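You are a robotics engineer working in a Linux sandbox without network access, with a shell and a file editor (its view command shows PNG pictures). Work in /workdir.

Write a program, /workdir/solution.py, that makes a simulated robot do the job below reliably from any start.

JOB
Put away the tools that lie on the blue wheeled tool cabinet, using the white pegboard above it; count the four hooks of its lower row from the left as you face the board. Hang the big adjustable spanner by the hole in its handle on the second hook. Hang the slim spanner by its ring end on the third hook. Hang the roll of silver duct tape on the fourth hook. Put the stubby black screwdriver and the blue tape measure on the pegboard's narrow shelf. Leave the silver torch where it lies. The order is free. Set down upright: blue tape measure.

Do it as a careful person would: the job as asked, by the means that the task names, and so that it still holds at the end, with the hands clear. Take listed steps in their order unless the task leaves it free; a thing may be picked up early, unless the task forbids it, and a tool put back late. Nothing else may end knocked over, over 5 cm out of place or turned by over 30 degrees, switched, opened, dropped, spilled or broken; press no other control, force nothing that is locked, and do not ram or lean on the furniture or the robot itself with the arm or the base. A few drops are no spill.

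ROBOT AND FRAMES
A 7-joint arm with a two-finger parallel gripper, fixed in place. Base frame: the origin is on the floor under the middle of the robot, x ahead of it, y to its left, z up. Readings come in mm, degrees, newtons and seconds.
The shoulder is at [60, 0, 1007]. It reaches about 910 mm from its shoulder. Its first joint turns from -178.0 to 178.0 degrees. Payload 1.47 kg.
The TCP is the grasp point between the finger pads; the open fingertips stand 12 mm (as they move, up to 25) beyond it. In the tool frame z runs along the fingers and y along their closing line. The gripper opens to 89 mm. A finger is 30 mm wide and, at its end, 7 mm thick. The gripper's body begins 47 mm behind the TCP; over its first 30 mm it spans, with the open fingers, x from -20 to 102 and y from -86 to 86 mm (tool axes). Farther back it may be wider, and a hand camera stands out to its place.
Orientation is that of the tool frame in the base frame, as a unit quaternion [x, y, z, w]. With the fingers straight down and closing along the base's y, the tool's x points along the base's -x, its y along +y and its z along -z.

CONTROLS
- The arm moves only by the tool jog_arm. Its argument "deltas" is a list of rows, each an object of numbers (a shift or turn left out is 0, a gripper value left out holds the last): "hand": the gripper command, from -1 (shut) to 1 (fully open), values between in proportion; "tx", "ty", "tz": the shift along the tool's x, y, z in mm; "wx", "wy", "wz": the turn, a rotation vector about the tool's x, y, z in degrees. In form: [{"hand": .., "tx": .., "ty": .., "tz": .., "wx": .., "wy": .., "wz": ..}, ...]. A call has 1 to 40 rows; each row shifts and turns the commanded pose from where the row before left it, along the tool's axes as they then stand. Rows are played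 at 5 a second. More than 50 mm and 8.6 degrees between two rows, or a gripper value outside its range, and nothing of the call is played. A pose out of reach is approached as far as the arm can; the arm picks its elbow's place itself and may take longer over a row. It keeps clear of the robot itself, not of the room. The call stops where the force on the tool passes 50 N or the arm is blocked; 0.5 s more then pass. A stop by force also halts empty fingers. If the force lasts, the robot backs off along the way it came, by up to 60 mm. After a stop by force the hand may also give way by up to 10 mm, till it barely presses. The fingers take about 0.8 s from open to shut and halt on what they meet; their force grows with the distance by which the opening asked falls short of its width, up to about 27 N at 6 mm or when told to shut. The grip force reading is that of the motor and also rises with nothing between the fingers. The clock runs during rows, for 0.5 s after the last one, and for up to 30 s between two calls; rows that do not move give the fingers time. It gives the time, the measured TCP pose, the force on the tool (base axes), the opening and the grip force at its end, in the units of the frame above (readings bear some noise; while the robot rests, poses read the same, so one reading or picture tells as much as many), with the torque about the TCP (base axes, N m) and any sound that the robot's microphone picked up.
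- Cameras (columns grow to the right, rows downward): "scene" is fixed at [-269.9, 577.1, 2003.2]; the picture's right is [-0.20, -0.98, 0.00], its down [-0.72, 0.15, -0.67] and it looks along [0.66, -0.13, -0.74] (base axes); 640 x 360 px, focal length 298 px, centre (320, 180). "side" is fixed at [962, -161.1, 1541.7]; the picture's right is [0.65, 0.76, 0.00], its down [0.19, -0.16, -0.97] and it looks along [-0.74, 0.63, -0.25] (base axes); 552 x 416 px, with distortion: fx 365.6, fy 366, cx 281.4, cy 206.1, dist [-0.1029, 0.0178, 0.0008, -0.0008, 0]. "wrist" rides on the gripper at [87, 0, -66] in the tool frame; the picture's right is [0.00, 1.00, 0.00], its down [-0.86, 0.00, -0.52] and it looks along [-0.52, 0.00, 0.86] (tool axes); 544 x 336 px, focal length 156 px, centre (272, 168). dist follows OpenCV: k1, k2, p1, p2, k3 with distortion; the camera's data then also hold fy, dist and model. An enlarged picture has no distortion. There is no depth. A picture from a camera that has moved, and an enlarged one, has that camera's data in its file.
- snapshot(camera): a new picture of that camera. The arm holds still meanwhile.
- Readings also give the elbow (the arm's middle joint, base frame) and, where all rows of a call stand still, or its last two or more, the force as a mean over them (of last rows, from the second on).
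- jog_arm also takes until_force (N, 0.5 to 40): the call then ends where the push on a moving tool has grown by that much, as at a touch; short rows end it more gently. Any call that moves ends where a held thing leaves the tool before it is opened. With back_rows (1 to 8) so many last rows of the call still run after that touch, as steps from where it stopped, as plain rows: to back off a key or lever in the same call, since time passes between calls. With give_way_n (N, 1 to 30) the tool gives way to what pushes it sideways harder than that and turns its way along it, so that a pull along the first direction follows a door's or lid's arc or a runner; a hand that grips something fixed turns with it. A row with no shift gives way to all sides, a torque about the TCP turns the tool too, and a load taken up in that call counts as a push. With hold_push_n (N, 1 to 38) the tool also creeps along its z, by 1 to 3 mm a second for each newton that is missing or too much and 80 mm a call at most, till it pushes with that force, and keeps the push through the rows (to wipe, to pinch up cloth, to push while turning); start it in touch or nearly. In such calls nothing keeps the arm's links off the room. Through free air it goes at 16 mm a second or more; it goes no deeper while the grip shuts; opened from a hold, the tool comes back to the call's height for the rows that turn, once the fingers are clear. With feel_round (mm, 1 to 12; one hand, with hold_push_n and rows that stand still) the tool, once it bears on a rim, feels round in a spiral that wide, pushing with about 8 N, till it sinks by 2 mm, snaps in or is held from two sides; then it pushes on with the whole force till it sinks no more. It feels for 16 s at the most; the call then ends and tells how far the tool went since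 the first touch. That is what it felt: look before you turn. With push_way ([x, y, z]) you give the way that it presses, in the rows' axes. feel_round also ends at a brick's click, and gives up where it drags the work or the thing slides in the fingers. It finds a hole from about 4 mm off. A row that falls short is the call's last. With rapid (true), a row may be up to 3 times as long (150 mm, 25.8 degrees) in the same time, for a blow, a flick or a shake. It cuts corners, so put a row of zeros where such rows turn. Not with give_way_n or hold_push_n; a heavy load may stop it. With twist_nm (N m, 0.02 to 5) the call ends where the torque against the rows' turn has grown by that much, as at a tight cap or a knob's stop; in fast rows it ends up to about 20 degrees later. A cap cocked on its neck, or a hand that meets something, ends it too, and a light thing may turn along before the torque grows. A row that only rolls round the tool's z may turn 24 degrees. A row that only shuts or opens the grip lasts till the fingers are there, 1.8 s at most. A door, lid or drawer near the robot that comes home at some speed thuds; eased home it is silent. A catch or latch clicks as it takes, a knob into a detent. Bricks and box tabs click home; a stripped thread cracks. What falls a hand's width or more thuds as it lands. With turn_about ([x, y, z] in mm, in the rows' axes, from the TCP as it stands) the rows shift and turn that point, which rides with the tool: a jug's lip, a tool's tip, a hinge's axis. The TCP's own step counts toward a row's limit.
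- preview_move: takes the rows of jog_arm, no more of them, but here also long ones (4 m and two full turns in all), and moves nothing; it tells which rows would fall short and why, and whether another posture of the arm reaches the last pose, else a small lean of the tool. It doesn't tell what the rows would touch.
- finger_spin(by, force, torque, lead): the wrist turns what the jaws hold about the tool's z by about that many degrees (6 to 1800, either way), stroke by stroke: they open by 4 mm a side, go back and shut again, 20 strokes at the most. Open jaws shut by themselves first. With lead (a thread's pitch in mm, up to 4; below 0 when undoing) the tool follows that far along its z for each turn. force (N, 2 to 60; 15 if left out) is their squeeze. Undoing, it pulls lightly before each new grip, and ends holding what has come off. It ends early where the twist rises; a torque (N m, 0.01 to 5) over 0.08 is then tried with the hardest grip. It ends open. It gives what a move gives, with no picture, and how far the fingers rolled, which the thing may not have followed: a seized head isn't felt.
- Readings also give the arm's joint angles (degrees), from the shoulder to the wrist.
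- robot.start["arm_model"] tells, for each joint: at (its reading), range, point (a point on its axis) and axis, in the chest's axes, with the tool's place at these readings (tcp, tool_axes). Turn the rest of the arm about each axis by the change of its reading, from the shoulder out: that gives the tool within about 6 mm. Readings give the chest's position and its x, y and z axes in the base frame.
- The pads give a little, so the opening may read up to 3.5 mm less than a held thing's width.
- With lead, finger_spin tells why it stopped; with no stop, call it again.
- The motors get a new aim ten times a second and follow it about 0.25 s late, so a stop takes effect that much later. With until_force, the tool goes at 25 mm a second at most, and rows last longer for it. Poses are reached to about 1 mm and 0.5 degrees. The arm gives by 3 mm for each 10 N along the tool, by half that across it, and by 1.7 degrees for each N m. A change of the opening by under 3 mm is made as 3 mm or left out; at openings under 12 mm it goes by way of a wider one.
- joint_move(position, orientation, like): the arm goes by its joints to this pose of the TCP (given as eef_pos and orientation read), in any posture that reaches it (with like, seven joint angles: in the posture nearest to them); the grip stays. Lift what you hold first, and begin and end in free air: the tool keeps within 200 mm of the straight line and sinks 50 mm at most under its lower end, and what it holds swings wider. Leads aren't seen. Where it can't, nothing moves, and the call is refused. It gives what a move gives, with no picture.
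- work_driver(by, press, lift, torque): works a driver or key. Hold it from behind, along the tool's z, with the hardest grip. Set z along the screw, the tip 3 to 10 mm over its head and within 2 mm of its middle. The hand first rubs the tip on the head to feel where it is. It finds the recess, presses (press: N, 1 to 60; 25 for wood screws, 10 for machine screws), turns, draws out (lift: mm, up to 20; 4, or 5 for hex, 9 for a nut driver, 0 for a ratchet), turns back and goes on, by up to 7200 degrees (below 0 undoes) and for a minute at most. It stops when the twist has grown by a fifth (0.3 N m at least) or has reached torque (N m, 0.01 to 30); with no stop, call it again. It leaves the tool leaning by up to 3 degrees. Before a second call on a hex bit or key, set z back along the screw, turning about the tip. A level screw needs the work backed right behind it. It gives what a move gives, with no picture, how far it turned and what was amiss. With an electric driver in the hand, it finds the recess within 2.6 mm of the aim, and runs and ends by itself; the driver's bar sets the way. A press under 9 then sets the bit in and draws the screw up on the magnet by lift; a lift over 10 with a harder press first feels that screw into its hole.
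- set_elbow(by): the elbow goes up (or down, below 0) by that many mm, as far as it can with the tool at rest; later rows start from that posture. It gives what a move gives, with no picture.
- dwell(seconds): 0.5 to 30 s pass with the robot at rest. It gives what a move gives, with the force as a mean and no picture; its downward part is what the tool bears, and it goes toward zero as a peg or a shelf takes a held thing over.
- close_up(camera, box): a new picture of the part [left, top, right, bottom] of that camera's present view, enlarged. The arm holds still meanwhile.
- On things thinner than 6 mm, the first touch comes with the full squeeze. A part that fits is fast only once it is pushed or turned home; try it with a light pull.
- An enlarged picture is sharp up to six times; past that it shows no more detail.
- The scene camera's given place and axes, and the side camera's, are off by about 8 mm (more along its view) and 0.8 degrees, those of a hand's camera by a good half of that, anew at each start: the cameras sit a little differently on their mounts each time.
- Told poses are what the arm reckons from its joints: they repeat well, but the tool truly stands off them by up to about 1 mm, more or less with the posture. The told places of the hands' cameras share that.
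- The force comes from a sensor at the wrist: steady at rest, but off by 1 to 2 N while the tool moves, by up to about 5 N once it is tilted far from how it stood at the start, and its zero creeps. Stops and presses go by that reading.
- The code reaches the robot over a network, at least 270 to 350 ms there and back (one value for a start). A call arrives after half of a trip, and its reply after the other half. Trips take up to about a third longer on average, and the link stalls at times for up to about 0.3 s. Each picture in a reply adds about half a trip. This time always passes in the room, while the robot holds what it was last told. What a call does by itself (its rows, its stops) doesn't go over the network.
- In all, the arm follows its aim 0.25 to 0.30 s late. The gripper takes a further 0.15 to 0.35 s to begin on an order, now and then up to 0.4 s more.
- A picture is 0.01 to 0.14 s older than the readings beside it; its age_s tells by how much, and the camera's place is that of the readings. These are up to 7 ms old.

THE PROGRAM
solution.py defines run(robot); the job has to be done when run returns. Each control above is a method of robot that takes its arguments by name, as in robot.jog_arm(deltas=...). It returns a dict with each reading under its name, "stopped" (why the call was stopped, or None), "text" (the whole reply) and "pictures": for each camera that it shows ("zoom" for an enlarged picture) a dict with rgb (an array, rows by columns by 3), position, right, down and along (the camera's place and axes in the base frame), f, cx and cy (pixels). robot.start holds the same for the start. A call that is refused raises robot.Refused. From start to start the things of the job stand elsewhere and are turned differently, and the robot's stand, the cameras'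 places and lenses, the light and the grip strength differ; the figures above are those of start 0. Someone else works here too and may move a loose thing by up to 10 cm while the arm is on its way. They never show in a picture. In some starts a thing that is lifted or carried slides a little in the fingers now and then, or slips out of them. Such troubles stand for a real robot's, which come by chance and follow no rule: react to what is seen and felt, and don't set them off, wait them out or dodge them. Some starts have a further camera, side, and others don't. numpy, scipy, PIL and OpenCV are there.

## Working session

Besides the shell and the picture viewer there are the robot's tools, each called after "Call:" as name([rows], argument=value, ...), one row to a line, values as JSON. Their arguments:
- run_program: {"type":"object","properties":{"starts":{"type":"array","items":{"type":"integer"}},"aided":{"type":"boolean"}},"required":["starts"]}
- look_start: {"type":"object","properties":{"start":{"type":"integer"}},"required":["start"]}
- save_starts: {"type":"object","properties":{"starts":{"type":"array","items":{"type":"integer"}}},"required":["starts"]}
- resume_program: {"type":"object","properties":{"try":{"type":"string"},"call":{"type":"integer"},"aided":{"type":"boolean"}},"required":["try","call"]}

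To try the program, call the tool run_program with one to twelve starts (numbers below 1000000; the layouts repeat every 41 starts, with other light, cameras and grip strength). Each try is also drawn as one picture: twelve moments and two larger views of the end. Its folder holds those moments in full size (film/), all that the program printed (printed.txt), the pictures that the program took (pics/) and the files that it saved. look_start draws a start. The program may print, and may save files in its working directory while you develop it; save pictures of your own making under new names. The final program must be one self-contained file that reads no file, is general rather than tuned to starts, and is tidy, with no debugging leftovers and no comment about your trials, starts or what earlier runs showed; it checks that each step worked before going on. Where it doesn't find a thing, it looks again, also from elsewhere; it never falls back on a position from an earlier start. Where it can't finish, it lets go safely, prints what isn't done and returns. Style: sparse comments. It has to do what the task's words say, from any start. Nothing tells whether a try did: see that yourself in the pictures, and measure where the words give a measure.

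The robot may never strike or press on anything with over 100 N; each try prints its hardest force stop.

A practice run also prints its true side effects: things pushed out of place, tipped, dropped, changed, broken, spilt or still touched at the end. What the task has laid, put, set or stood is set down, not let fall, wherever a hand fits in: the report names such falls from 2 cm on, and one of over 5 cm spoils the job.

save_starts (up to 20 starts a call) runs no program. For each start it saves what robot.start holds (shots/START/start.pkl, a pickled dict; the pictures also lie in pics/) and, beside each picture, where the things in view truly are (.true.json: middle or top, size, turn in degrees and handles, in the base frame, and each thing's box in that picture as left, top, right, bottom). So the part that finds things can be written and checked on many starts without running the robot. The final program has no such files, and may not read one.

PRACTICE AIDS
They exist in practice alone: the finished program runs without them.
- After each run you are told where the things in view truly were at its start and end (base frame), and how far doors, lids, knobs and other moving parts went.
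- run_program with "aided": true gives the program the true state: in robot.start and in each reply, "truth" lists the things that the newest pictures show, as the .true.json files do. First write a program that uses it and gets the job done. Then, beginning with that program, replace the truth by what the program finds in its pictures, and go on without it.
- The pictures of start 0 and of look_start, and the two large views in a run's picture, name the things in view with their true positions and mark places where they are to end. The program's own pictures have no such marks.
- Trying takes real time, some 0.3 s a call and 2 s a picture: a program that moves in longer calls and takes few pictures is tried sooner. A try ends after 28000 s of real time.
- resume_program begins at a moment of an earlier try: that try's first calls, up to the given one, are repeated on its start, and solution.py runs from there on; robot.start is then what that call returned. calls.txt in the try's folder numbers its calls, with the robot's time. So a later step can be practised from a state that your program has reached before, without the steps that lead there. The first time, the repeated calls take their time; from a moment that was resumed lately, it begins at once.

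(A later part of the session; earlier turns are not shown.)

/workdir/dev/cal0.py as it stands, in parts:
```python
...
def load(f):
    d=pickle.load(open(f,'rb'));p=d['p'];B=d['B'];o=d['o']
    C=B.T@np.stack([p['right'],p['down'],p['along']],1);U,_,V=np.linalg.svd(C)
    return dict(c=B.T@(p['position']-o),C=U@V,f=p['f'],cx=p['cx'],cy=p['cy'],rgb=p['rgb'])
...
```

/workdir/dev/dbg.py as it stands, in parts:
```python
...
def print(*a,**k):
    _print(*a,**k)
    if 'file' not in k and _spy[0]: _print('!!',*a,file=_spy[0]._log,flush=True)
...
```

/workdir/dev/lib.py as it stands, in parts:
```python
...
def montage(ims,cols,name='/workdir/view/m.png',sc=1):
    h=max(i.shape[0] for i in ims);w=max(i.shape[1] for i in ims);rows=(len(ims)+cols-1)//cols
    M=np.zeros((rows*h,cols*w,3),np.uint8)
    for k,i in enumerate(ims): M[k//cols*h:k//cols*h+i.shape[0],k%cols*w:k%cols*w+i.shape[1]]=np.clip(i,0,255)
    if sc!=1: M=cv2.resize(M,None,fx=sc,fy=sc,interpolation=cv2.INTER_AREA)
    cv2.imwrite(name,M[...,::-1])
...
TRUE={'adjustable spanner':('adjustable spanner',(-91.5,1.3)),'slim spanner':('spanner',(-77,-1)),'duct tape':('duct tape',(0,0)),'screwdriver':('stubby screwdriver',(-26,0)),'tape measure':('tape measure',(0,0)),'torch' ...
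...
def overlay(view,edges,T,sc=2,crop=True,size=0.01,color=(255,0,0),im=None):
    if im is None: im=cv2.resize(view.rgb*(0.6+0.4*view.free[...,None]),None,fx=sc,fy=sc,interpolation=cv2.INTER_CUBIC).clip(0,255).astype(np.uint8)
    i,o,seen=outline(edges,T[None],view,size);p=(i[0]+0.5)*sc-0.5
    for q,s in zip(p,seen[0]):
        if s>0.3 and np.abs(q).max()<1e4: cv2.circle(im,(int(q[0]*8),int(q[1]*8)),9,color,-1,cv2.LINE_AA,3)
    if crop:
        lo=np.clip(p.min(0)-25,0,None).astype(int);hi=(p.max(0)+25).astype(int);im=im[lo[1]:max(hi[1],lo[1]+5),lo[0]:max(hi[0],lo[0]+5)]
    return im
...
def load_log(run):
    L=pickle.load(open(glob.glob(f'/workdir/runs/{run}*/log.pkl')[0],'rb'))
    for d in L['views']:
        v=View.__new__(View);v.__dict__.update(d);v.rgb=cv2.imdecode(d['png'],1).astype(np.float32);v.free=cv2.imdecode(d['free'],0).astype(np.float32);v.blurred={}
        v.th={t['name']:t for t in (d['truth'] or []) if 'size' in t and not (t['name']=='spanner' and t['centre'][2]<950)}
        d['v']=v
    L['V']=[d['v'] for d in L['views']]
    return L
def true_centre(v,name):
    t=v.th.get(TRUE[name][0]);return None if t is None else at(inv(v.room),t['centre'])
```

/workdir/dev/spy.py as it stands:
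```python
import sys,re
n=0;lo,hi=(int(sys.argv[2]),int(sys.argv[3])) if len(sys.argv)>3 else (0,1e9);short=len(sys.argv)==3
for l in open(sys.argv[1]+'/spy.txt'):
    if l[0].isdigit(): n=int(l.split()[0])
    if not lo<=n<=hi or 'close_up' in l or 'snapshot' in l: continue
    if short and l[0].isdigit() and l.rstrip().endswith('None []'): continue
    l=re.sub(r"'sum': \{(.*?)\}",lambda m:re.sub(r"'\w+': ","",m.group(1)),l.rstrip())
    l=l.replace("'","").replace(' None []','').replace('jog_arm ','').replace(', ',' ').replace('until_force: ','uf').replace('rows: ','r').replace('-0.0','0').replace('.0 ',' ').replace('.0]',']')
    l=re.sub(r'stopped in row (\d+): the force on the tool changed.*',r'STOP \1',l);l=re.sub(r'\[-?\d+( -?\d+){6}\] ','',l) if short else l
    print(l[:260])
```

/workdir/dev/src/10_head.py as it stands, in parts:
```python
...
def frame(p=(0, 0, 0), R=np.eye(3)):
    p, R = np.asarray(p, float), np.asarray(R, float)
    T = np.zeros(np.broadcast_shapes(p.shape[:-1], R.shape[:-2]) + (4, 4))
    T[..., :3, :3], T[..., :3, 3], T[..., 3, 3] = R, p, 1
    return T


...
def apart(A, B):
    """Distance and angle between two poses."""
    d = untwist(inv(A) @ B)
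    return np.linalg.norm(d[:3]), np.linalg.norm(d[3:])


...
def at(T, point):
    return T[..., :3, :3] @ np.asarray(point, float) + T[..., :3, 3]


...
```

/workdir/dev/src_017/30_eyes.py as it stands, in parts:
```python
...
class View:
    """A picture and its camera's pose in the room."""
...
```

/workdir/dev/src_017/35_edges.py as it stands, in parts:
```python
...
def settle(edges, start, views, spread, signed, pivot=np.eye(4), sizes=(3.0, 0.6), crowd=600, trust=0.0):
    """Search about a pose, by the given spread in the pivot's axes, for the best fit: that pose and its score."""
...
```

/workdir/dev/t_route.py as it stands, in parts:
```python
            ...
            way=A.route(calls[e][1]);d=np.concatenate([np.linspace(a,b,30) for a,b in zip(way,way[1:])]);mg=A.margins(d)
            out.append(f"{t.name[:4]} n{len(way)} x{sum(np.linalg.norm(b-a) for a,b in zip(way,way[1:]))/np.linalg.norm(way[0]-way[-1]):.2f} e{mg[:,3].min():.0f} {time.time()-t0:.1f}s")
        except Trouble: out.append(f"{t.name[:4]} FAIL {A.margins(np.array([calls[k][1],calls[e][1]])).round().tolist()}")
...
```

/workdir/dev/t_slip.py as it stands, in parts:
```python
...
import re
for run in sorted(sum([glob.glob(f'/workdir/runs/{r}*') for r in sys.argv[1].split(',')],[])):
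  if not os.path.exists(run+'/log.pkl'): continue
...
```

```bash
cd /workdir/dev; python spy.py ../runs/020_start17 s | grep -v "survey\|neighbours" | head -90
```

```text
# search adjustable spanner 0.87 [31.8 -183 964.5] -90 [0 0 1]
# search slim spanner 0.89 [-89.6 -219.1 964] -90 [0 0 1]
# search duct tape 0.76 [-224.5 -304.4 984] 108 [0 0 1]
# search torch 0.79 [230.1 -102.6 982] 89 [0 0 1]
# search tape measure 0.66 [-252 -150.1 993.5] 170 [0 0 1]
# search screwdriver 0.60 [121.8 -144.7 976.5] 32 [0 0 1]
# move screwdriver 307  grip z [0.87 0 -0.5] w 35 62 goal [12 -65 1244] 9s
# fit 18 screwdriver on_mat<sight<confirm view 12 score 0.69 sight 1.00 [1.3 -0.6 0 0 0 1.8]
# fit 20 screwdriver refit<pick<put_away view 14 score 0.52 sight 0.89 [-0.4 -0.1 0 0 0 0.1]
# fit 21 screwdriver refit<pick<put_away view 14 score 0.57 sight 0.89 [0.2 3.3 0 0 0 -3.4]
# fit 22 screwdriver refit<check_hold<present view 15 score 0.54 sight 0.59 [-0.1 0.3 -0.1 0.1 0 0]
# fit 23 screwdriver refit<check_hold<present view 15 score 0.63 sight 0.71 [3.5 0.9 -10.2 -0.1 -7.4 -0.2]
40 shift<lower {uf3 r26 -22 5.8 12.6 0 0 0.0} -> 106.1 [17 -67.4 1258.7] F [-0.4 -0.6 0.8] w 35.6 STOP 15
# fit 24 screwdriver is_in_place<put_away view 16 score 0.74 sight 1.00 [2.3 -1.9 -2.4 0 0.4 2.1]
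# move tape measure 271  grip z [0.94 0 -0.34] w 30 60 goal [-205 -47 1262] 4s
# fit 25 tape measure on_mat<sight<confirm view 17 score 0.58 sight 0.43 [-1.5 -0.4 0 0 0 -2.1]
# fit 27 tape measure refit<pick<put_away view 19 score 0.32 sight 0.28 [0 0.6 0 0 0 0.1]
# fit 28 tape measure refit<pick<put_away view 19 score 0.36 sight 0.34 [12 0.4 0 0 0 -5.9]
# fit 29 tape measure refit<check_hold<present view 20 score 0.05 sight 0.14 [0 0.4 -0.1 0.2 0.2 0]
# fit 30 tape measure refit<check_hold<present view 20 score 0.36 sight 0.10 [-13.9 0.2 -17.2 -0.3 11.4 0.7]
57 carry_in<set_down {uf5 r7 -1.7 34.8 65.3 0.3 -0.3 -0.2} -> 144.1 [-201.8 -115.4 1317.9] F [-0.1 -0.7 -2.5] w 32 STOP 2
!! tape measure: it met something on the way to its place
# fit 31 tape measure refit<check_hold<present view 21 score 0.02 sight 0.13 [0.1 -0.1 0.1 0 0 -0.1]
# fit 32 tape measure refit<check_hold<present view 21 score 0.25 sight 0.11 [-14.6 0.2 -15.3 0.3 5 0.4]
61 carry_in<set_down {uf5 r7 -1.2 35.2 64.8 0.1 -0.1 -0.2} -> 149.3 [-201.1 -112.3 1315.4] F [-0.1 -1.4 -2] w 32 STOP 3
!! tape measure: it met something on the way to its place
# fit 33 tape measure refit<check_hold<present view 22 score 0.04 sight 0.15 [0.2 0.3 0.1 0.1 0 0.2]
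# fit 34 tape measure refit<check_hold<present view 22 score 0.27 sight 0.09 [-15.4 0.3 -15.4 0.2 9.5 0.4]
65 carry_in<set_down {uf5 r7 -0.5 35.8 65.2 0 -0.1 -0.2} -> 154.7 [-200.3 -112.7 1314.6] F [0.1 -1.7 -1.8] w 32 STOP 2
!! tape measure: it met something on the way to its place
!! tape measure: it needs a new grip
# fit 35 tape measure refit<check_hold<present view 23 score 0.16 sight 0.14 [-0.1 0.3 -0.2 0.4 0.2 0.2]
# fit 36 tape measure refit<check_hold<present view 23 score 0.25 sight 0.14 [-1 0.4 -10.7 0.5 21.6 0]
71 carry_in<set_down {uf5 r5 -51 -1 19.2 -0.1 0.2 0.2} -> 169.2 [126.8 -278 1042.1] F [0.1 -0.3 0.2] w 32 STOP 5
72 carry_in<set_down {uf5 r2 -15.1 -0.9 7.4 -0.1 -0.4 0.3} -> 170.5 [126.8 -278 1042.1] F [0.1 0 0.7] w 32 STOP 2
75 lay_down<recover {uf3 r40 -111.6 0.6 41.4 -0.3 0.1 0.1} -> 180.9 [180.1 -299.6 1042.2] F [0.4 -0.1 0.1] w 32 STOP 19
# search tape measure 0.69 [201.4 -283.1 993.5] -158 [0 0 1]
# move tape measure 383  grip z [-0.94 0 -0.34] w 30 60 goal [205 -47 1262] 55s
# fit 45 tape measure on_mat<sight<confirm view 30 score 0.50 sight 0.51 [-1.1 4.4 0 0 0 -9.4]
# fit 46 tape measure refit<pick<put_away view 31 score 0.33 sight 0.33 [-0.3 -0.1 0 0 0 0]
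# fit 47 tape measure refit<pick<put_away view 31 score 0.46 sight 0.32 [0.8 -2.5 0 0 0 7]
# fit 48 tape measure refit<check_hold<present view 32 score 0.27 sight 0.21 [-0.2 -0.5 0 0 0.3 -0.1]
# fit 49 tape measure refit<check_hold<present view 32 score 0.49 sight 0.16 [8 -0.3 -0.3 -1 -5.6 0.6]
98 carry_in<set_down {uf5 r7 2.1 -0.5 72.7 -0.3 0.1 -0.1} -> 254.3 [204.6 -75.6 1314.1] F [-0.1 0.2 -1.9] w 32 STOP 6
!! tape measure: it met something on the way to its place
# fit 50 tape measure refit<check_hold<present view 33 score 0.37 sight 0.19 [0.5 -0.8 -0.2 -0.2 -0.3 0.1]
# fit 51 tape measure refit<check_hold<present view 33 score 0.48 sight 0.17 [2.4 -0.6 -2.6 -0.5 2.7 1]
102 carry_in<set_down {uf5 r7 3.1 0.4 73.2 0 0.1 0.1} -> 263.1 [205.3 -109.2 1326.5] F [0.5 -0.2 2] w 32 STOP 3
!! tape measure: it met something on the way to its place
# fit 52 tape measure refit<check_hold<present view 34 score 0.40 sight 0.19 [0 -1.1 -0.1 0.1 0.4 0.3]
# fit 53 tape measure refit<check_hold<present view 34 score 0.48 sight 0.16 [2.3 -0.4 -2.4 -1.3 3.2 1.2]
106 carry_in<set_down {uf5 r7 2.7 -0.1 73.8 0.2 0.2 0.0} -> 269 [205.4 -108.6 1326.4] F [0.3 -0.7 1.6] w 32 STOP 3
!! tape measure: it met something on the way to its place
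!! tape measure: it needs a new grip
# fit 54 tape measure refit<check_hold<present view 35 score 0.32 sight 0.21 [0.2 0.1 0 -0.2 -0.1 -0.1]
# fit 55 tape measure refit<check_hold<present view 35 score 0.43 sight 0.18 [1.4 0.2 -4.8 -0.5 2.7 0.1]
111 carry_in<set_down {uf5 r5 -52.9 -0.1 18.1 0.9 0.1 0.1} -> 281.6 [117.1 -165.4 1081.9] F [-0.5 -0.4 -2.3] w 32 None [out of reach approached as far as the arm can: row 2 (row 2: joint 3 5 7 at its end (1 is at the shoulder); short by 12 mm and 1 degrees)]
112 carry_in<set_down {uf4 r17 -61.7 1.4 21.7 0.7 0.2 0.1} -> 284.9 [117.1 -165.8 1045.5] F [-0.1 -0.8 0.1] w 32 STOP 12
113 shift<lower {uf3 r27 -24.5 -0.3 8.8 0 0 0.0} -> 286.6 [117.1 -165.9 1045.4] F [-0.1 -0.5 0.8] w 32 STOP 4
# move tape measure 325  grip z [-0.94 0 -0.34] w 30 60 goal [205 -47 1262] 7s
# fit 56 tape measure on_mat<sight<confirm view 36 score 0.51 sight 0.54 [-21.3 -1.4 0 0 0 2.3]
# fit 59 tape measure refit<pick<put_away view 38 score 0.40 sight 0.33 [0.2 -0.2 0 0 0 -0.1]
# fit 60 tape measure refit<pick<put_away view 38 score 0.39 sight 0.32 [1.1 0.1 0 0 0 -1.2]
# fit 61 tape measure refit<check_hold<present view 39 score 0.32 sight 0.17 [0.2 -0.3 0.1 -0.5 0.6 0.6]
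# fit 62 tape measure refit<check_hold<present view 39 score 0.33 sight 0.19 [-4.3 -0.4 -1.9 0.1 7.7 0.2]
129 shift<lower {uf3 r26 -24.4 0.1 9 0 0 0.0} -> 328.2 [204.4 -54.4 1264.3] F [0.1 -0.9 0.2] w 32 STOP 15
# fit 63 tape measure is_in_place<put_away view 40 score 0.73 sight 0.52 [0.6 2.5 1 2.6 0.4 -5]
# move duct tape 157  grip z [0 0 -1] w 22 48 goal [368 -56 1389] 12s
# fit 64 duct tape on_mat<sight<confirm view 41 score 0.81 sight 0.91 [-0.9 -0.4 0 0 0 6.7]
# fit 67 duct tape refit<pick<put_away view 43 score 0.63 sight 0.60 [0 -0.3 0 0 0 0]
# fit 68 duct tape refit<pick<put_away view 43 score 0.64 sight 0.60 [0 -0.4 0 0 0 -6.4]
# fit 69 duct tape refit<check_hold<present view 44 score 0.64 sight 0.47 [-1.1 -0.6 -1.7 0.7 1 -0.5]
# fit 70 duct tape refit<check_hold<present view 44 score 0.64 sight 0.47 [-0.9 -0.9 -2.5 0.5 0.1 0]
149 shift<lower {uf3 r26 0.1 26 -0.1 0 0 0.0} -> 386.2 [367 -75.7 1342.3] F [-1.6 -1.2 -0.6] w 21.6 STOP 14
# fit 71 duct tape is_in_place<put_away view 45 score 0.60 sight 0.88 [-1.9 -0.4 -2.4 -0.1 2.3 0]
# move adjustable spanner 148  grip z [-0.5 0 -0.87] w 22 44 goal [-114 -65 1422] 7s
# fit 72 adjustable spanner on_mat<sight<confirm view 46 score 0.80 sight 0.98 [0.3 0.9 0 0 0 0.2]
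# fit 75 adjustable spanner refit<pick<put_away view 48 score 0.83 sight 0.73 [-0.4 0.1 0 0 0 -0.1]
# fit 76 adjustable spanner refit<pick<put_away view 48 score 0.83 sight 0.73 [-1.1 0.1 0 0 0 -0.2]
# fit 77 adjustable spanner on_mat<sight<pick view 49 score 0.83 sight 0.56 [-0.8 1.1 0 0 0 -0.1]
# fit 78 adjustable spanner refit<check_hold<present view 50 score 0.72 sight 0.56 [1.1 -1.2 -1.3 -0.1 -0.7 0.5]
# fit 79 adjustable spanner refit<check_hold<present view 50 score 0.77 sight 0.53 [6.2 -0.8 7.9 0.2 1.9 0.4]
# fit 80 adjustable spanner refit<check_hold<present view 51 score 0.76 sight 0.53 [-0.1 0.1 0.1 0 0 0]
# fit 81 adjustable spanner refit<check_hold<present view 51 score 0.76 sight 0.53 [0 0.1 0.1 -0.1 -0.1 0]
173 thread<hang {uf3 r18 -19.3 0.1 28.3 0.2 -0.3 -0.1} -> 444.7 [-115.4 -170.8 1394.2] F [-0.6 -0.7 0] w 0 stopped in row 18: the held thing left the tool; the commanded pose is now the measured one [stopped in row 18: the held thing left the tool; the command
!! adjustable spanner: it slipped out of the fingers
# search adjustable spanner 0.04 [-85.7 -233.8 964.5] -102 [0 0 1]
# search adjustable spanner 0.08 [-350.3 -316.1 964.5] -53 [0 0 1]
# fit 93 adjustable spanner is_in_place<inspect<recover view 64 score 0.51 sight 1.00 [0.9 0.2 4.1 -1 1.2 0.1]
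# move slim spanner 138  grip z [-0.34 0 -0.94] w 13 35 goal [114 -54 1422] 3s
```

```bash
cd /workdir/dev; python spy.py ../runs/020_start17 47 76 | grep -v "survey\|neighbours"; python spy.py ../runs/020_start17 92 130 | grep -v "survey\|neighbours"; cat fits.py
```

```text
# fit 25 tape measure on_mat<sight<confirm view 17 score 0.58 sight 0.43 [-1.5 -0.4 0 0 0 -2.1]
49 pick<put_away {uf6 r9 -46.2 -1.9 79.4 -2.2 -0.3 0.6} -> 128.3 [-241.9 -151 995.4] [35 43 43 86 60 36 -107] F [-0.2 -0.6 0.2] w 60.5
# fit 27 tape measure refit<pick<put_away view 19 score 0.32 sight 0.28 [0 0.6 0 0 0 0.1]
# fit 28 tape measure refit<pick<put_away view 19 score 0.36 sight 0.34 [12 0.4 0 0 0 -5.9]
51 set_width<pick {r1 -1.0} -> 131.6 [-241.9 -151.1 995.9] [35 43 43 86 60 36 -107] F [-0.1 -0.4 0.4] w 32.0
52 pick<put_away {r10 56 0.1 -85.5 0 0 0.0} -> 134.5 [-182.3 -164 1076.5] [26 31 44 90 60 46 -101] F [-0.1 0 -2.8] w 32.0
53 travel<present {r12 225.1 2.5 -48.9 -34.9 -1.3 20.2} -> 139 [-227.6 -147.9 1301.7] [62 17 15 77 14 21 -18] F [-0.2 -0.6 -2.6] w 32.0
54 travel<present {r2 17.4 35.3 -3.7 -8 2.6 1.5} -> 140.2 [-202.9 -128 1321.2] [67 18 7 74 4 19 -6] F [0.1 -6.6 -1.1] w 32.0
55 travel<present {r1 -1.9 3.7 2.9 -0.6 0.4 0.0} -> 141.4 [-200.7 -124.4 1319.4] [68 18 6 74 3 17 -5] F [-1.1 -6.4 0] w 32.0
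# fit 29 tape measure refit<check_hold<present view 20 score 0.05 sight 0.14 [0 0.4 -0.1 0.2 0.2 0]
# fit 30 tape measure refit<check_hold<present view 20 score 0.36 sight 0.10 [-13.9 0.2 -17.2 -0.3 11.4 0.7]
57 carry_in<set_down {uf5 r7 -1.7 34.8 65.3 0.3 -0.3 -0.2} -> 144.1 [-201.8 -115.4 1317.9] [67 20 6 72 3 17 -5] F [-0.1 -0.7 -2.5] w 32 STOP 2
!! tape measure: it met something on the way to its place
58 back_out<deliver {uf20 r2 -1.4 -3.4 -8.3 -0.1 -0.4 0.0} -> 145.4 [-200.9 -124.6 1319.3] [67 18 6 74 3 18 -5] F [-0.2 -0.5 -2.9] w 32.0
59 travel<present {r1 -0.8 0.2 0.4 0.1 0.1 -0.3} -> 146.5 [-201.2 -124.3 1318.9] [67 18 6 74 3 18 -5] F [-0.5 -0.9 -2.6] w 32.0
# fit 31 tape measure refit<check_hold<present view 21 score 0.02 sight 0.13 [0.1 -0.1 0.1 0 0 -0.1]
# fit 32 tape measure refit<check_hold<present view 21 score 0.25 sight 0.11 [-14.6 0.2 -15.3 0.3 5 0.4]
61 carry_in<set_down {uf5 r7 -1.2 35.2 64.8 0.1 -0.1 -0.2} -> 149.3 [-201.1 -112.3 1315.4] [67 20 7 71 3 18 -6] F [-0.1 -1.4 -2] w 32 STOP 3
!! tape measure: it met something on the way to its place
62 back_out<deliver {uf20 r3 -0.3 -6 -10.9 -0.1 0.1 0.0} -> 150.8 [-200.4 -123.9 1317.6] [67 18 7 75 3 17 -5] F [-0.2 -0.6 -2.4] w 32.0
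63 travel<present {r1 0.7 -0.5 -0.4 0.2 -0.4 0.3} -> 152 [-201.2 -125.1 1318.4] [67 18 7 75 3 18 -5] F [-0.2 -0.8 -2.9] w 32.0
# fit 33 tape measure refit<check_hold<present view 22 score 0.04 sight 0.15 [0.2 0.3 0.1 0.1 0 0.2]
# fit 34 tape measure refit<check_hold<present view 22 score 0.27 sight 0.09 [-15.4 0.3 -15.4 0.2 9.5 0.4]
65 carry_in<set_down {uf5 r7 -0.5 35.8 65.2 0 -0.1 -0.2} -> 154.7 [-200.3 -112.7 1314.6] [66 20 7 72 3 18 -6] F [0.1 -1.7 -1.8] w 32 STOP 2
!! tape measure: it met something on the way to its place
66 back_out<deliver {uf20 r3 0 -7 -10.9 0.1 0.2 0} -> 156.1 [-201.7 -124.8 1318.2] [67 18 7 75 3 18 -5] F [-0.3 -0.7 -2.5] w 32.0
!! tape measure: it needs a new grip
67 travel<present {r12 -175.2 -37.7 -29.6 34.7 -28.4 -32.0} -> 160.7 [-110.8 -227.3 1193.8] [46 12 16 76 27 72 -64] F [-0.2 0.1 -2.8] w 32.0
68 travel<present {r12 -226.1 -53.3 -71.6 24 27.5 -20.6} -> 164.1 [107.3 -275.7 1085] [17 27 10 80 51 110 -117] F [0.2 -0.4 -2.4] w 32.0
69 travel<present {r1 -12.4 -5.8 -16 -1.4 3.6 -2.5} -> 165.4 [128 -276.3 1079.9] [14 29 10 80 53 112 -121] F [0.3 -0.1 -2.4] w 32.0
# fit 35 tape measure refit<check_hold<present view 23 score 0.16 sight 0.14 [-0.1 0.3 -0.2 0.4 0.2 0.2]
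# fit 36 tape measure refit<check_hold<present view 23 score 0.25 sight 0.14 [-1 0.4 -10.7 0.5 21.6 0]
71 carry_in<set_down {uf5 r5 -51 -1 19.2 -0.1 0.2 0.2} -> 169.2 [126.8 -278 1042.1] [14 30 10 84 52 108 -125] F [0.1 -0.3 0.2] w 32 STOP 5
72 carry_in<set_down {uf5 r2 -15.1 -0.9 7.4 -0.1 -0.4 0.3} -> 170.5 [126.8 -278 1042.1] [14 30 10 84 52 108 -125] F [0.1 0 0.7] w 32 STOP 2
73 back_out<lay_down {uf20 r8 35 1.5 -14.3 0 -0.6 0.0} -> 173 [128.3 -276.1 1079.7] [14 29 11 81 53 111 -120] F [0 0 -2.5] w 32.0
74 lay_down<recover {uf10 r5 -6.2 -34.3 -46.2 0 0 0} -> 176.3 [179.9 -300.4 1090.9] [9 29 10 78 51 118 -122] F [-0.2 -0.1 -2.7] w 32.0
75 lay_down<recover {uf3 r40 -111.6 0.6 41.4 -0.3 0.1 0.1} -> 180.9 [180.1 -299.6 1042.2] [9 31 10 82 48 113 -127] F [0.4 -0.1 0.1] w 32 STOP 19
76 set_width<lay_down {r1 0.0} -> 182.8 [180.2 -299.6 1042.2] [9 30 10 83 48 113 -127] F [0 0 0.3] w 44.4
# fit 46 tape measure refit<pick<put_away view 31 score 0.33 sight 0.33 [-0.3 -0.1 0 0 0 0]
# fit 47 tape measure refit<pick<put_away view 31 score 0.46 sight 0.32 [0.8 -2.5 0 0 0 7]
93 set_width<pick {r1 -1.0} -> 238.4 [196.3 -288.2 1007.2] [-49 -26 105 121 -52 64 119] F [0.1 -0.7 1] w 32.0
94 pick<put_away {r10 56.2 0.1 -85.4 0 0 0} -> 242.1 [136.1 -302.1 1088.3] [-36 -21 100 113 -50 79 112] F [0.3 -0.7 -2.4] w 32.0
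95 travel<present {r12 126.5 -182 -114.2 55.9 -12 -29.2} -> 246.6 [3.4 -171.2 1248.7] [-39 4 106 96 -48 43 61] F [-0.1 -0.8 -2.7] w 32.0
96 travel<present {r12 105.2 191.5 5.3 11.8 12 -10.6} -> 250 [205.7 -124.2 1329.5] [-40 28 96 91 -52 24 26] F [-0.5 -1.1 -2.3] w 32.0
# fit 48 tape measure refit<check_hold<present view 32 score 0.27 sight 0.21 [-0.2 -0.5 0 0 0.3 -0.1]
# fit 49 tape measure refit<check_hold<present view 32 score 0.49 sight 0.16 [8 -0.3 -0.3 -1 -5.6 0.6]
98 carry_in<set_down {uf5 r7 2.1 -0.5 72.7 -0.3 0.1 -0.1} -> 254.3 [204.6 -75.6 1314.1] [-20 31 79 81 -55 24 26] F [-0.1 0.2 -1.9] w 32 STOP 6
!! tape measure: it met something on the way to its place
99 back_out<deliver {uf20 r11 -2.2 0.9 -50.9 0 -0.2 -0.1} -> 258.2 [206.5 -124.5 1329.9] [-40 27 95 91 -50 24 25] F [-0.4 -0.9 -2.5] w 32.0
100 travel<present {r1 -0.6 -1.6 -0.6 0 0.1 0.1} -> 260.1 [204.6 -125 1328.8] [-40 26 95 91 -50 24 26] F [-0.1 -0.8 -2.5] w 32.0
# fit 50 tape measure refit<check_hold<present view 33 score 0.37 sight 0.19 [0.5 -0.8 -0.2 -0.2 -0.3 0.1]
# fit 51 tape measure refit<check_hold<present view 33 score 0.48 sight 0.17 [2.4 -0.6 -2.6 -0.5 2.7 1]
102 carry_in<set_down {uf5 r7 3.1 0.4 73.2 0 0.1 0.1} -> 263.1 [205.3 -109.2 1326.5] [-33 27 89 88 -50 23 25] F [0.5 -0.2 2] w 32 STOP 3
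!! tape measure: it met something on the way to its place
103 back_out<deliver {uf20 r4 -3.3 -0.7 -15.7 0 -0.2 -0.1} -> 264.8 [204.3 -124.9 1325.9] [-41 26 95 92 -50 23 25] F [-0.1 -0.7 -2.5] w 32.0
104 travel<present {r1 3.3 0.7 -1.6 0 0.1 0.1} -> 266 [205 -125.4 1329.4] [-40 26 95 91 -49 24 25] F [-0.6 -0.5 -2.7] w 32.0
# fit 52 tape measure refit<check_hold<present view 34 score 0.40 sight 0.19 [0 -1.1 -0.1 0.1 0.4 0.3]
# fit 53 tape measure refit<check_hold<present view 34 score 0.48 sight 0.16 [2.3 -0.4 -2.4 -1.3 3.2 1.2]
106 carry_in<set_down {uf5 r7 2.7 -0.1 73.8 0.2 0.2 0.0} -> 269 [205.4 -108.6 1326.4] [-33 26 88 88 -50 23 25] F [0.3 -0.7 1.6] w 32 STOP 3
!! tape measure: it met something on the way to its place
107 back_out<deliver {uf20 r4 -3 -0.4 -16.8 -0.2 -0.2 -0.1} -> 270.7 [204.1 -126 1327.2] [-41 26 95 92 -49 23 25] F [-0.3 -1.1 -1.9] w 32.0
!! tape measure: it needs a new grip
108 travel<present {r12 -52.5 -203.2 -24.5 11.8 3.2 2.7} -> 275.5 [2.5 -181 1295.3] [-59 16 120 108 -58 10 52] F [0 -0.4 -2.6] w 32.0
109 travel<present {r11 -186.1 128.4 64.1 -9.5 -3 -3.7} -> 279.1 [118.5 -165.1 1092.4] [-128 -3 175 108 -174 0 174] F [0.1 -0.8 -2.9] w 32.0
# fit 54 tape measure refit<check_hold<present view 35 score 0.32 sight 0.21 [0.2 0.1 0 -0.2 -0.1 -0.1]
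# fit 55 tape measure refit<check_hold<present view 35 score 0.43 sight 0.18 [1.4 0.2 -4.8 -0.5 2.7 0.1]
111 carry_in<set_down {uf5 r5 -52.9 -0.1 18.1 0.9 0.1 0.1} -> 281.6 [117.1 -165.4 1081.9] [-128 -3 175 109 -175 2 175] F [-0.5 -0.4 -2.3] w 32 None [out of reach approached as far as the arm can: row 2 (row 2: joint 3 5 7 at its end (1 is at the shoulder); sho
112 carry_in<set_down {uf4 r17 -61.7 1.4 21.7 0.7 0.2 0.1} -> 284.9 [117.1 -165.8 1045.5] [-128 -4 175 114 -176 9 176] F [-0.1 -0.8 0.1] w 32 STOP 12
113 shift<lower {uf3 r27 -24.5 -0.3 8.8 0 0 0.0} -> 286.6 [117.1 -165.9 1045.4] [-128 -4 175 114 -176 9 176] F [-0.1 -0.5 0.8] w 32 STOP 4
114 set_width<let_go {r1 0.0} -> 288.2 [116.8 -165.1 1045.3] [-128 -4 175 114 -176 9 176] F [-0.2 -0.9 0.3] w 44.4
115 back_out<let_go {uf20 r14 9.4 0.1 -68.4 0 0 0.0} -> 291.9 [118.6 -226.9 1078.1] [-102 10 148 124 -160 6 155] F [-0.4 -0.8 0.3] w 44.4
# move tape measure 325  grip z [-0.94 0 -0.34] w 30 60 goal [205 -47 1262] 7s
116 set_width<pick {r1 0.3} -> 296.3 [118.6 -226.7 1078] [-102 10 148 124 -161 6 155] F [-0.2 -0.8 0.3] w 59.6
117 travel<pick {r1 -9.6 0.2 4 0.2 -0.3 0.5} -> 297.4 [118.8 -226.5 1067.3] [-100 10 146 125 -163 7 158] F [-0.5 -0.6 0.3] w 59.6
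# fit 56 tape measure on_mat<sight<confirm view 36 score 0.51 sight 0.54 [-21.3 -1.4 0 0 0 2.3]
120 pick<put_away {uf6 r10 -38.5 1.6 102 2.3 0 -0.7} -> 305.6 [114.9 -143.7 996.4] [-28 48 82 119 -147 29 104] F [-0.2 -0.8 0.1] w 59.6
# fit 59 tape measure refit<pick<put_away view 38 score 0.40 sight 0.33 [0.2 -0.2 0 0 0 -0.1]
# fit 60 tape measure refit<pick<put_away view 38 score 0.39 sight 0.32 [1.1 0.1 0 0 0 -1.2]
122 set_width<pick {r1 -1.0} -> 308.5 [115.5 -143.8 996.4] [-29 48 82 119 -147 28 104] F [-0.1 -0.9 0.3] w 32.0
123 pick<put_away {r10 56.2 0.1 -85.4 0 0 0} -> 311.4 [119.4 -204.3 1078.6] [-52 35 103 127 -132 19 102] F [-0.4 -0.6 -2.4] w 32.0
124 travel<present {r12 228 29.3 -4 -2.9 4.6 -0.5} -> 315.7 [138.3 -145.2 1300.5] [-47 27 104 101 -76 19 51] F [-0.8 -0.9 -2.7] w 32.0
125 travel<present {r4 22.9 67.3 14.3 -0.9 -4.6 1.8} -> 317.4 [206.8 -124.4 1318.7] [-38 35 100 91 -66 29 34] F [-0.2 -0.8 -2.6] w 32.0
# fit 61 tape measure refit<check_hold<present view 39 score 0.32 sight 0.17 [0.2 -0.3 0.1 -0.5 0.6 0.6]
# fit 62 tape measure refit<check_hold<present view 39 score 0.33 sight 0.19 [-4.3 -0.4 -1.9 0.1 7.7 0.2]
127 carry_in<set_down {uf5 r7 2.9 -1.8 73.7 0 -0.2 -0.2} -> 322.2 [204.5 -54.6 1295.6] [-16 39 82 77 -69 29 32] F [-0.1 -0.9 -2.8] w 32.0
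128 carry_in<set_down {uf4 r6 -19.7 0.5 7.8 -0.1 0.3 -0.1} -> 324.3 [204.8 -54 1274.7] [-17 39 81 80 -70 26 34] F [-0.4 -0.6 -2.3] w 32.0
129 shift<lower {uf3 r26 -24.4 0.1 9 0 0 0.0} -> 328.2 [204.4 -54.4 1264.3] [-18 39 81 82 -73 25 37] F [0.1 -0.9 0.2] w 32 STOP 15
130 set_width<let_go {r1 0.0} -> 329.7 [204.2 -54.4 1264.4] [-18 39 81 82 -73 25 37] F [-0.1 -0.8 0.1] w 44.4
exec(open('/workdir/dev/lib.py').read())
L=load_log(sys.argv[1]);ims=[]
for a in sys.argv[3:]:
    if a[0]=='v':
        v=L['V'][int(a[1:])];im=v.rgb.astype(np.uint8).copy();lab=f"{a} {v.where[0][:5]} {v.where[1][:30]}"
    else:
        f=L['fits'][int(a)];v=L['V'][f['views'][0]]
        im=overlay(v,f['edges'],f['start'],1,False,color=(0,160,255));im=overlay(v,f['edges'],f['pose'],1,False,im=im)
        lab=f"{a} v{v.id} {f['where'][0][:5]} {f['where'][1][:26]} {f['score']:.2f}"
        if f['where'][0] in TRUE and true_centre(v,f['where'][0]) is not None:
            c=true_centre(v,f['where'][0]);off=np.r_[-np.array(TRUE[f['where'][0]][1]),0]
            print(a,f['where'][0],'true centre in fit frame',at(inv(f['pose']),c)-off,'in start frame',at(inv(f['start']),c)-off,'tilt',v.th[TRUE[f['where'][0]][0]]['tilt'])
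    cv2.putText(im,lab,(3,14),0,0.5,(0,200,0),1);ims.append(im)
montage(ims,int(sys.argv[2]))
```

```bash
cd /workdir/dev; python fits.py 020_start17 3 29 30 v22 48 49 51 61 v40 v0
```

```text
29 tape measure true centre in fit frame [ -8.5   -1.07 -37.41] in start frame [ -8.62  -0.55 -37.5 ] tilt 26
30 tape measure true centre in fit frame [  9.16  -0.77 -18.83] in start frame [ -8.62  -0.55 -37.5 ] tilt 26
48 tape measure true centre in fit frame [ -2.5    0.63 -27.53] in start frame [ -2.81   0.13 -27.48] tilt 1
49 tape measure true centre in fit frame [-13.36   1.04 -25.98] in start frame [ -2.81   0.13 -27.48] tilt 1
51 tape measure true centre in fit frame [-16.96   1.52 -24.97] in start frame [-15.69   0.33 -26.76] tilt 28
61 tape measure true centre in fit frame [1.41 0.58 0.08] in start frame [1.57 0.29 0.18] tilt 0
```

View /workdir/view/m.png

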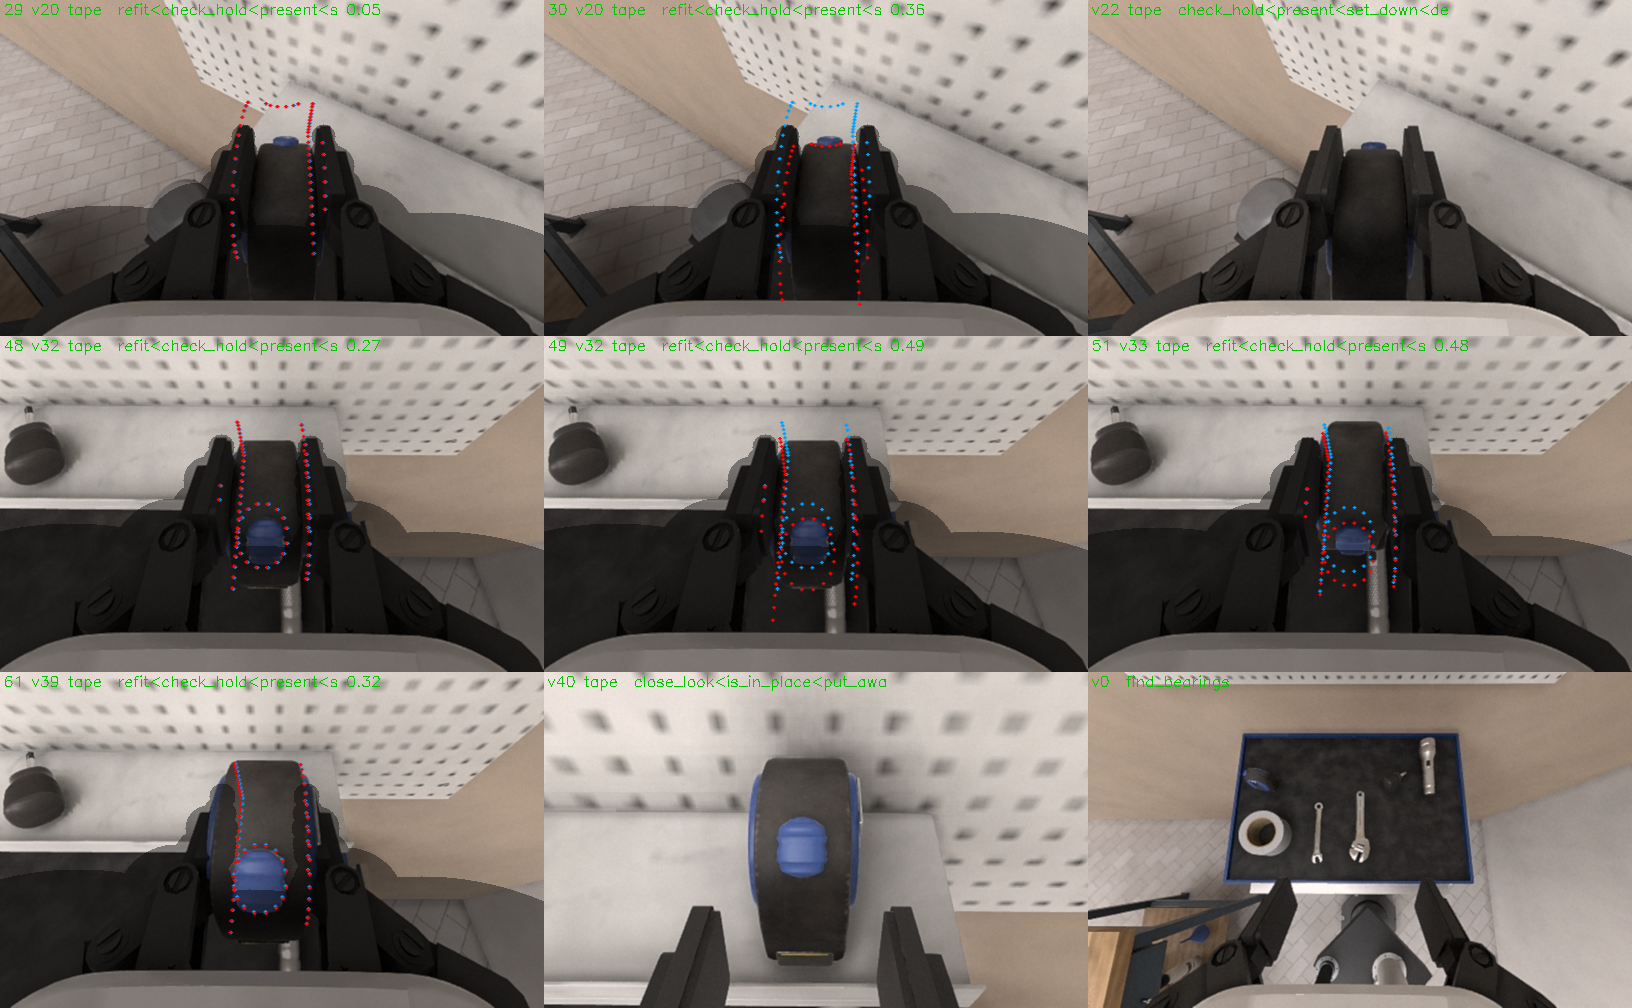

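```bash
cd /workdir/dev; cat > t_hold.py <<'E'
exec(open('/workdir/dev/lib.py').read())
name=sys.argv[1];thing=[k() for k in (BigSpanner,SlimSpanner,DuctTape,TapeMeasure,Screwdriver) if k.name==name][0]
cache=f'/tmp/hold_{name[:4]}.pkl'
if not os.path.exists(cache):
  D=[]
  for run in sorted(sum([glob.glob(f'/workdir/runs/{r}*') for r in '015,016,017,019,020'.split(',')],[])):
    if not os.path.exists(run+'/log.pkl'): continue
    L=load_log(os.path.basename(run));done=set()
    for f in L['fits']:
        if f['where'][0]==name and 'check_hold' in f['where'][1] and f['views'][0] not in done:
            v=L['V'][f['views'][0]];done.add(v.id);c=true_centre(v,name)
            if c is None: continue
            D.append((os.path.basename(run),v.id,{k:x for k,x in v.__dict__.items() if k not in('v',)},f['start'],f['edges'],c,v.th[TRUE[name][0]]['tilt']))
  pickle.dump(D,open(cache,'wb'))
D=pickle.load(open(cache,'rb'));off=np.r_[-np.array(TRUE[name][1]),0]
exec(open('/workdir/dev/t_hold_fn.py').read())
ims=[]
for run,i,d,pose,edges,c,tilt in D:
    v=View.__new__(View);v.__dict__.update(d);t0=time.time()
    near,far=fn(edges,pose,v,v.tool)
    e0=c-at(pose,off);e=c-at(far.pose,off)
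    print(f'{run:12s}{i:3d} w{v.width:5.1f} true slide',e0.round(),'tilt',tilt,f'| near {near.score:.2f} far {far.score:.2f} sight {far.sight:.2f} err',e.round(),'ang',round(apart(pose,far.pose)[1]),'BIG' if np.linalg.norm(e0)>8 else '','WRONG' if np.linalg.norm(e)>7 else '',f'{time.time()-t0:.1f}')
    if np.linalg.norm(e0)>8 or np.linalg.norm(e)>7:
        im=overlay(v,edges,pose,1,False,color=(0,160,255));im=overlay(v,edges,far.pose,1,False,im=im);cv2.putText(im,f'{run} {i}',(3,14),0,0.5,(0,200,0),1);ims.append(im[:,110:-110])
if ims: montage(ims[:20],5)
E
cat > t_hold_fn.py <<'E'
def fn(edges,pose,v,tool):
    near=settle(edges,pose,[v],np.minimum((7,0.6,7,0.7,10,0.7),0.5),False,tool,(1.5,0.6),100,0.01)
    down=-tool[:3,:3].T@Z*(1,0,1);down=tool[:3,:3]@down
    fars=[settle(edges,frame(down*d)@pose,[v],(6,0.6,6,0.7,12,0.7),False,frame(down*d)@tool,crowd=800,trust=0.006) for d in (0,15,30)]
    return near,max(fars,key=lambda s:s.score)
E
python t_hold.py "tape measure"
```

```text
016_start1   30 w 71.9 true slide [-4. -1.  1.] tilt 1 | near 0.45 far 0.62 sight 0.23 err [-1. -1.  1.] ang 10   0.7
016_start1   31 w 71.9 true slide [-1. -1. -0.] tilt 6 | near 0.63 far 0.64 sight 0.24 err [-2. -1.  1.] ang 5   0.6
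016_start1   34 w 31.9 true slide [ 0.  1. -0.] tilt 1 | near 0.34 far 0.44 sight 0.09 err [ 1. 18. 13.] ang 33  WRONG 0.6
016_start3   20 w 72.0 true slide [-0. -1.  1.] tilt 0 | near 0.72 far 0.72 sight 0.29 err [-0. -1.  2.] ang 2   0.6
016_start4   28 w 72.2 true slide [-1. -0.  2.] tilt 1 | near 0.70 far 0.73 sight 0.30 err [-1. -2.  3.] ang 1   0.6
016_start5   20 w 72.0 true slide [-1. -0. -2.] tilt 1 | near 0.18 far 0.55 sight 0.18 err [ 0. -4. -4.] ang 8   0.6
016_start5   21 w 72.0 true slide [ 0. -5. -3.] tilt 8 | near 0.49 far 0.48 sight 0.25 err [ 1. -7.  3.] ang 5  WRONG 0.5
017_start11  20 w 66.6 true slide [  0.   0. -32.] tilt 1 | near 0.12 far 0.80 sight 0.61 err [ 2. -1.  1.] ang 3 BIG  0.5
017_start11  21 w 66.6 true slide [ 2. -1.  1.] tilt 3 | near 0.80 far 0.80 sight 0.61 err [ 3. -1.  1.] ang 1   0.5
017_start11  24 w 72.0 true slide [ 0. -1. -1.] tilt 2 | near 0.43 far 0.66 sight 0.26 err [ 1. -4.  1.] ang 10   0.5
017_start13  20 w 32.0 true slide [-1.  0. -0.] tilt 0 | near 0.24 far 0.39 sight 0.24 err [ -2. -13.  12.] ang 13  WRONG 0.5
017_start23  37 w 72.0 true slide [-1.  0.  1.] tilt 0 | near 0.61 far 0.68 sight 0.38 err [ 1. -7.  6.] ang 10  WRONG 0.6
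017_start6   23 w 32.0 true slide [ 0.  1. -1.] tilt 0 | near 0.27 far 0.42 sight 0.16 err [ 3. -8.  4.] ang 13  WRONG 0.7
017_start7   20 w 72.0 true slide [ 1.  1. -0.] tilt 1 | near 0.68 far 0.77 sight 0.42 err [1. 1. 2.] ang 3   0.6
017_start8   20 w 72.0 true slide [ 1. -1. -1.] tilt 0 | near 0.63 far 0.71 sight 0.34 err [-0. -1.  2.] ang 1   0.6
019_start12  28 w 31.9 true slide [-0.  2.  0.] tilt 0 | near 0.36 far 0.49 sight 0.10 err [-5. 16. 11.] ang 30  WRONG 0.5
019_start14  23 w 71.9 true slide [ 1. -1.  0.] tilt 0 | near 0.72 far 0.72 sight 0.38 err [ 1. -1.  4.] ang 2   0.5
019_start15  20 w 31.9 true slide [-0. -0. -4.] tilt 4 | near 0.12 far 0.39 sight 0.22 err [ 4. -7.  5.] ang 15  WRONG 0.5
019_start16  35 w 31.9 true slide [ 0.  1. -2.] tilt 3 | near 0.43 far 0.49 sight 0.15 err [-0.  0. -1.] ang 7   0.5
019_start6   23 w 32.0 true slide [-1.  0. -1.] tilt 0 | near 0.26 far 0.41 sight 0.20 err [ 3. -9.  5.] ang 13  WRONG 0.6
019_start9   26 w 31.9 true slide [ 0. -1. -0.] tilt 0 | near 0.33 far 0.35 sight 0.15 err [ 2. -1.  0.] ang 2   0.7
020_start0   56 w 32.1 true slide [-0.  1.  0.] tilt 1 | near 0.28 far 0.32 sight 0.17 err [ 0. -4.  4.] ang 7   0.7
020_start10  26 w 72.0 true slide [-1. -1.  0.] tilt 0 | near 0.72 far 0.75 sight 0.33 err [-1. -1.  4.] ang 1   0.6
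020_start16  20 w 31.9 true slide [-0.  2. -0.] tilt 0 | near 0.42 far 0.49 sight 0.16 err [-0. -1. -1.] ang 5   0.7
020_start17  20 w 32.0 true slide [  5.  -7. -38.] tilt 26 | near 0.05 far 0.40 sight 0.16 err [ 3. -7.  4.] ang 7 BIG WRONG 0.8
020_start17  21 w 32.0 true slide [  7. -12. -33.] tilt 41 | near 0.02 far 0.31 sight 0.12 err [ 3. -5.  4.] ang 12 BIG WRONG 0.8
020_start17  22 w 32.0 true slide [  7. -11. -32.] tilt 41 | near 0.02 far 0.31 sight 0.13 err [ 4. -5.  3.] ang 12 BIG  0.9
020_start17  23 w 32.0 true slide [ 12.   2. -34.] tilt 37 | near 0.18 far 0.33 sight 0.16 err [6. 1. 0.] ang 6 BIG  0.8
020_start17  32 w 32.0 true slide [  0.   3. -27.] tilt 1 | near 0.27 far 0.49 sight 0.16 err [  1.   8. -19.] ang 5 BIG WRONG 0.8
020_start17  33 w 32.0 true slide [  0.  16. -27.] tilt 28 | near 0.40 far 0.49 sight 0.17 err [  1.  18. -24.] ang 3 BIG WRONG 0.8
020_start17  34 w 32.0 true slide [ -0.  16. -26.] tilt 28 | near 0.39 far 0.48 sight 0.19 err [  0.  11. -15.] ang 13 BIG WRONG 0.8
020_start17  35 w 32.0 true slide [  2.  16. -27.] tilt 27 | near 0.32 far 0.46 sight 0.18 err [  1.  18. -26.] ang 3 BIG WRONG 0.8
020_start17  39 w 32.0 true slide [ 0. -2.  0.] tilt 0 | near 0.29 far 0.36 sight 0.20 err [ 1. -7.  5.] ang 9  WRONG 0.8
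020_start19  20 w 31.9 true slide [-1.  2. -1.] tilt 0 | near 0.33 far 0.47 sight 0.11 err [-4.  9. 14.] ang 21  WRONG 0.8
020_start20  28 w 31.8 true slide [-1.  0.  0.] tilt 0 | near 0.37 far 0.45 sight 0.20 err [ 2. -7.  7.] ang 10  WRONG 0.9
020_start21  20 w 31.9 true slide [ -3.   1. -14.] tilt 10 | near 0.27 far 0.47 sight 0.13 err [-7.  7. -0.] ang 5 BIG WRONG 0.8
020_start21  21 w 31.9 true slide [ -3.   1. -15.] tilt 12 | near 0.29 far 0.51 sight 0.13 err [-5.  6.  6.] ang 3 BIG WRONG 0.8
020_start21  22 w 31.9 true slide [ -3.   2. -17.] tilt 12 | near 0.34 far 0.46 sight 0.11 err [ -9.   9. -15.] ang 3 BIG WRONG 0.8
020_start21  23 w 31.9 true slide [ -1.   2. -16.] tilt 12 | near 0.24 far 0.46 sight 0.12 err [ -1.  10. -10.] ang 3 BIG WRONG 0.8
020_start21  35 w 31.9 true slide [-2.  0.  1.] tilt 0 | near 0.30 far 0.44 sight 0.13 err [-2.  2. -4.] ang 2   0.8
020_start22  28 w 32.0 true slide [-2. -1. -1.] tilt 0 | near 0.29 far 0.36 sight 0.19 err [-1. -9.  9.] ang 11  WRONG 0.8
020_start24  21 w 32.0 true slide [-2. -0. -0.] tilt 1 | near 0.42 far 0.48 sight 0.10 err [ 0. -4.  2.] ang 4   0.8
020_start25  30 w 32.0 true slide [-1. -0.  1.] tilt 0 | near 0.39 far 0.49 sight 0.13 err [-4. 16. 14.] ang 32  WRONG 0.7
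020_start26  28 w 31.9 true slide [ -0.  -1. -10.] tilt 1 | near 0.28 far 0.48 sight 0.24 err [-2.  2. -5.] ang 5 BIG  0.8
020_start26  31 w 31.9 true slide [ 0.  1. -0.] tilt 0 | near 0.34 far 0.48 sight 0.12 err [ 1. 12.  8.] ang 23  WRONG 0.8
020_start27  20 w 73.7 true slide [-1.  0. -0.] tilt 0 | near 0.61 far 0.66 sight 0.36 err [-3.  1.  2.] ang 5   0.9
020_start27  23 w 71.9 true slide [-0. -1.  0.] tilt 1 | near 0.72 far 0.76 sight 0.36 err [-1. -1.  3.] ang 2   0.9
```

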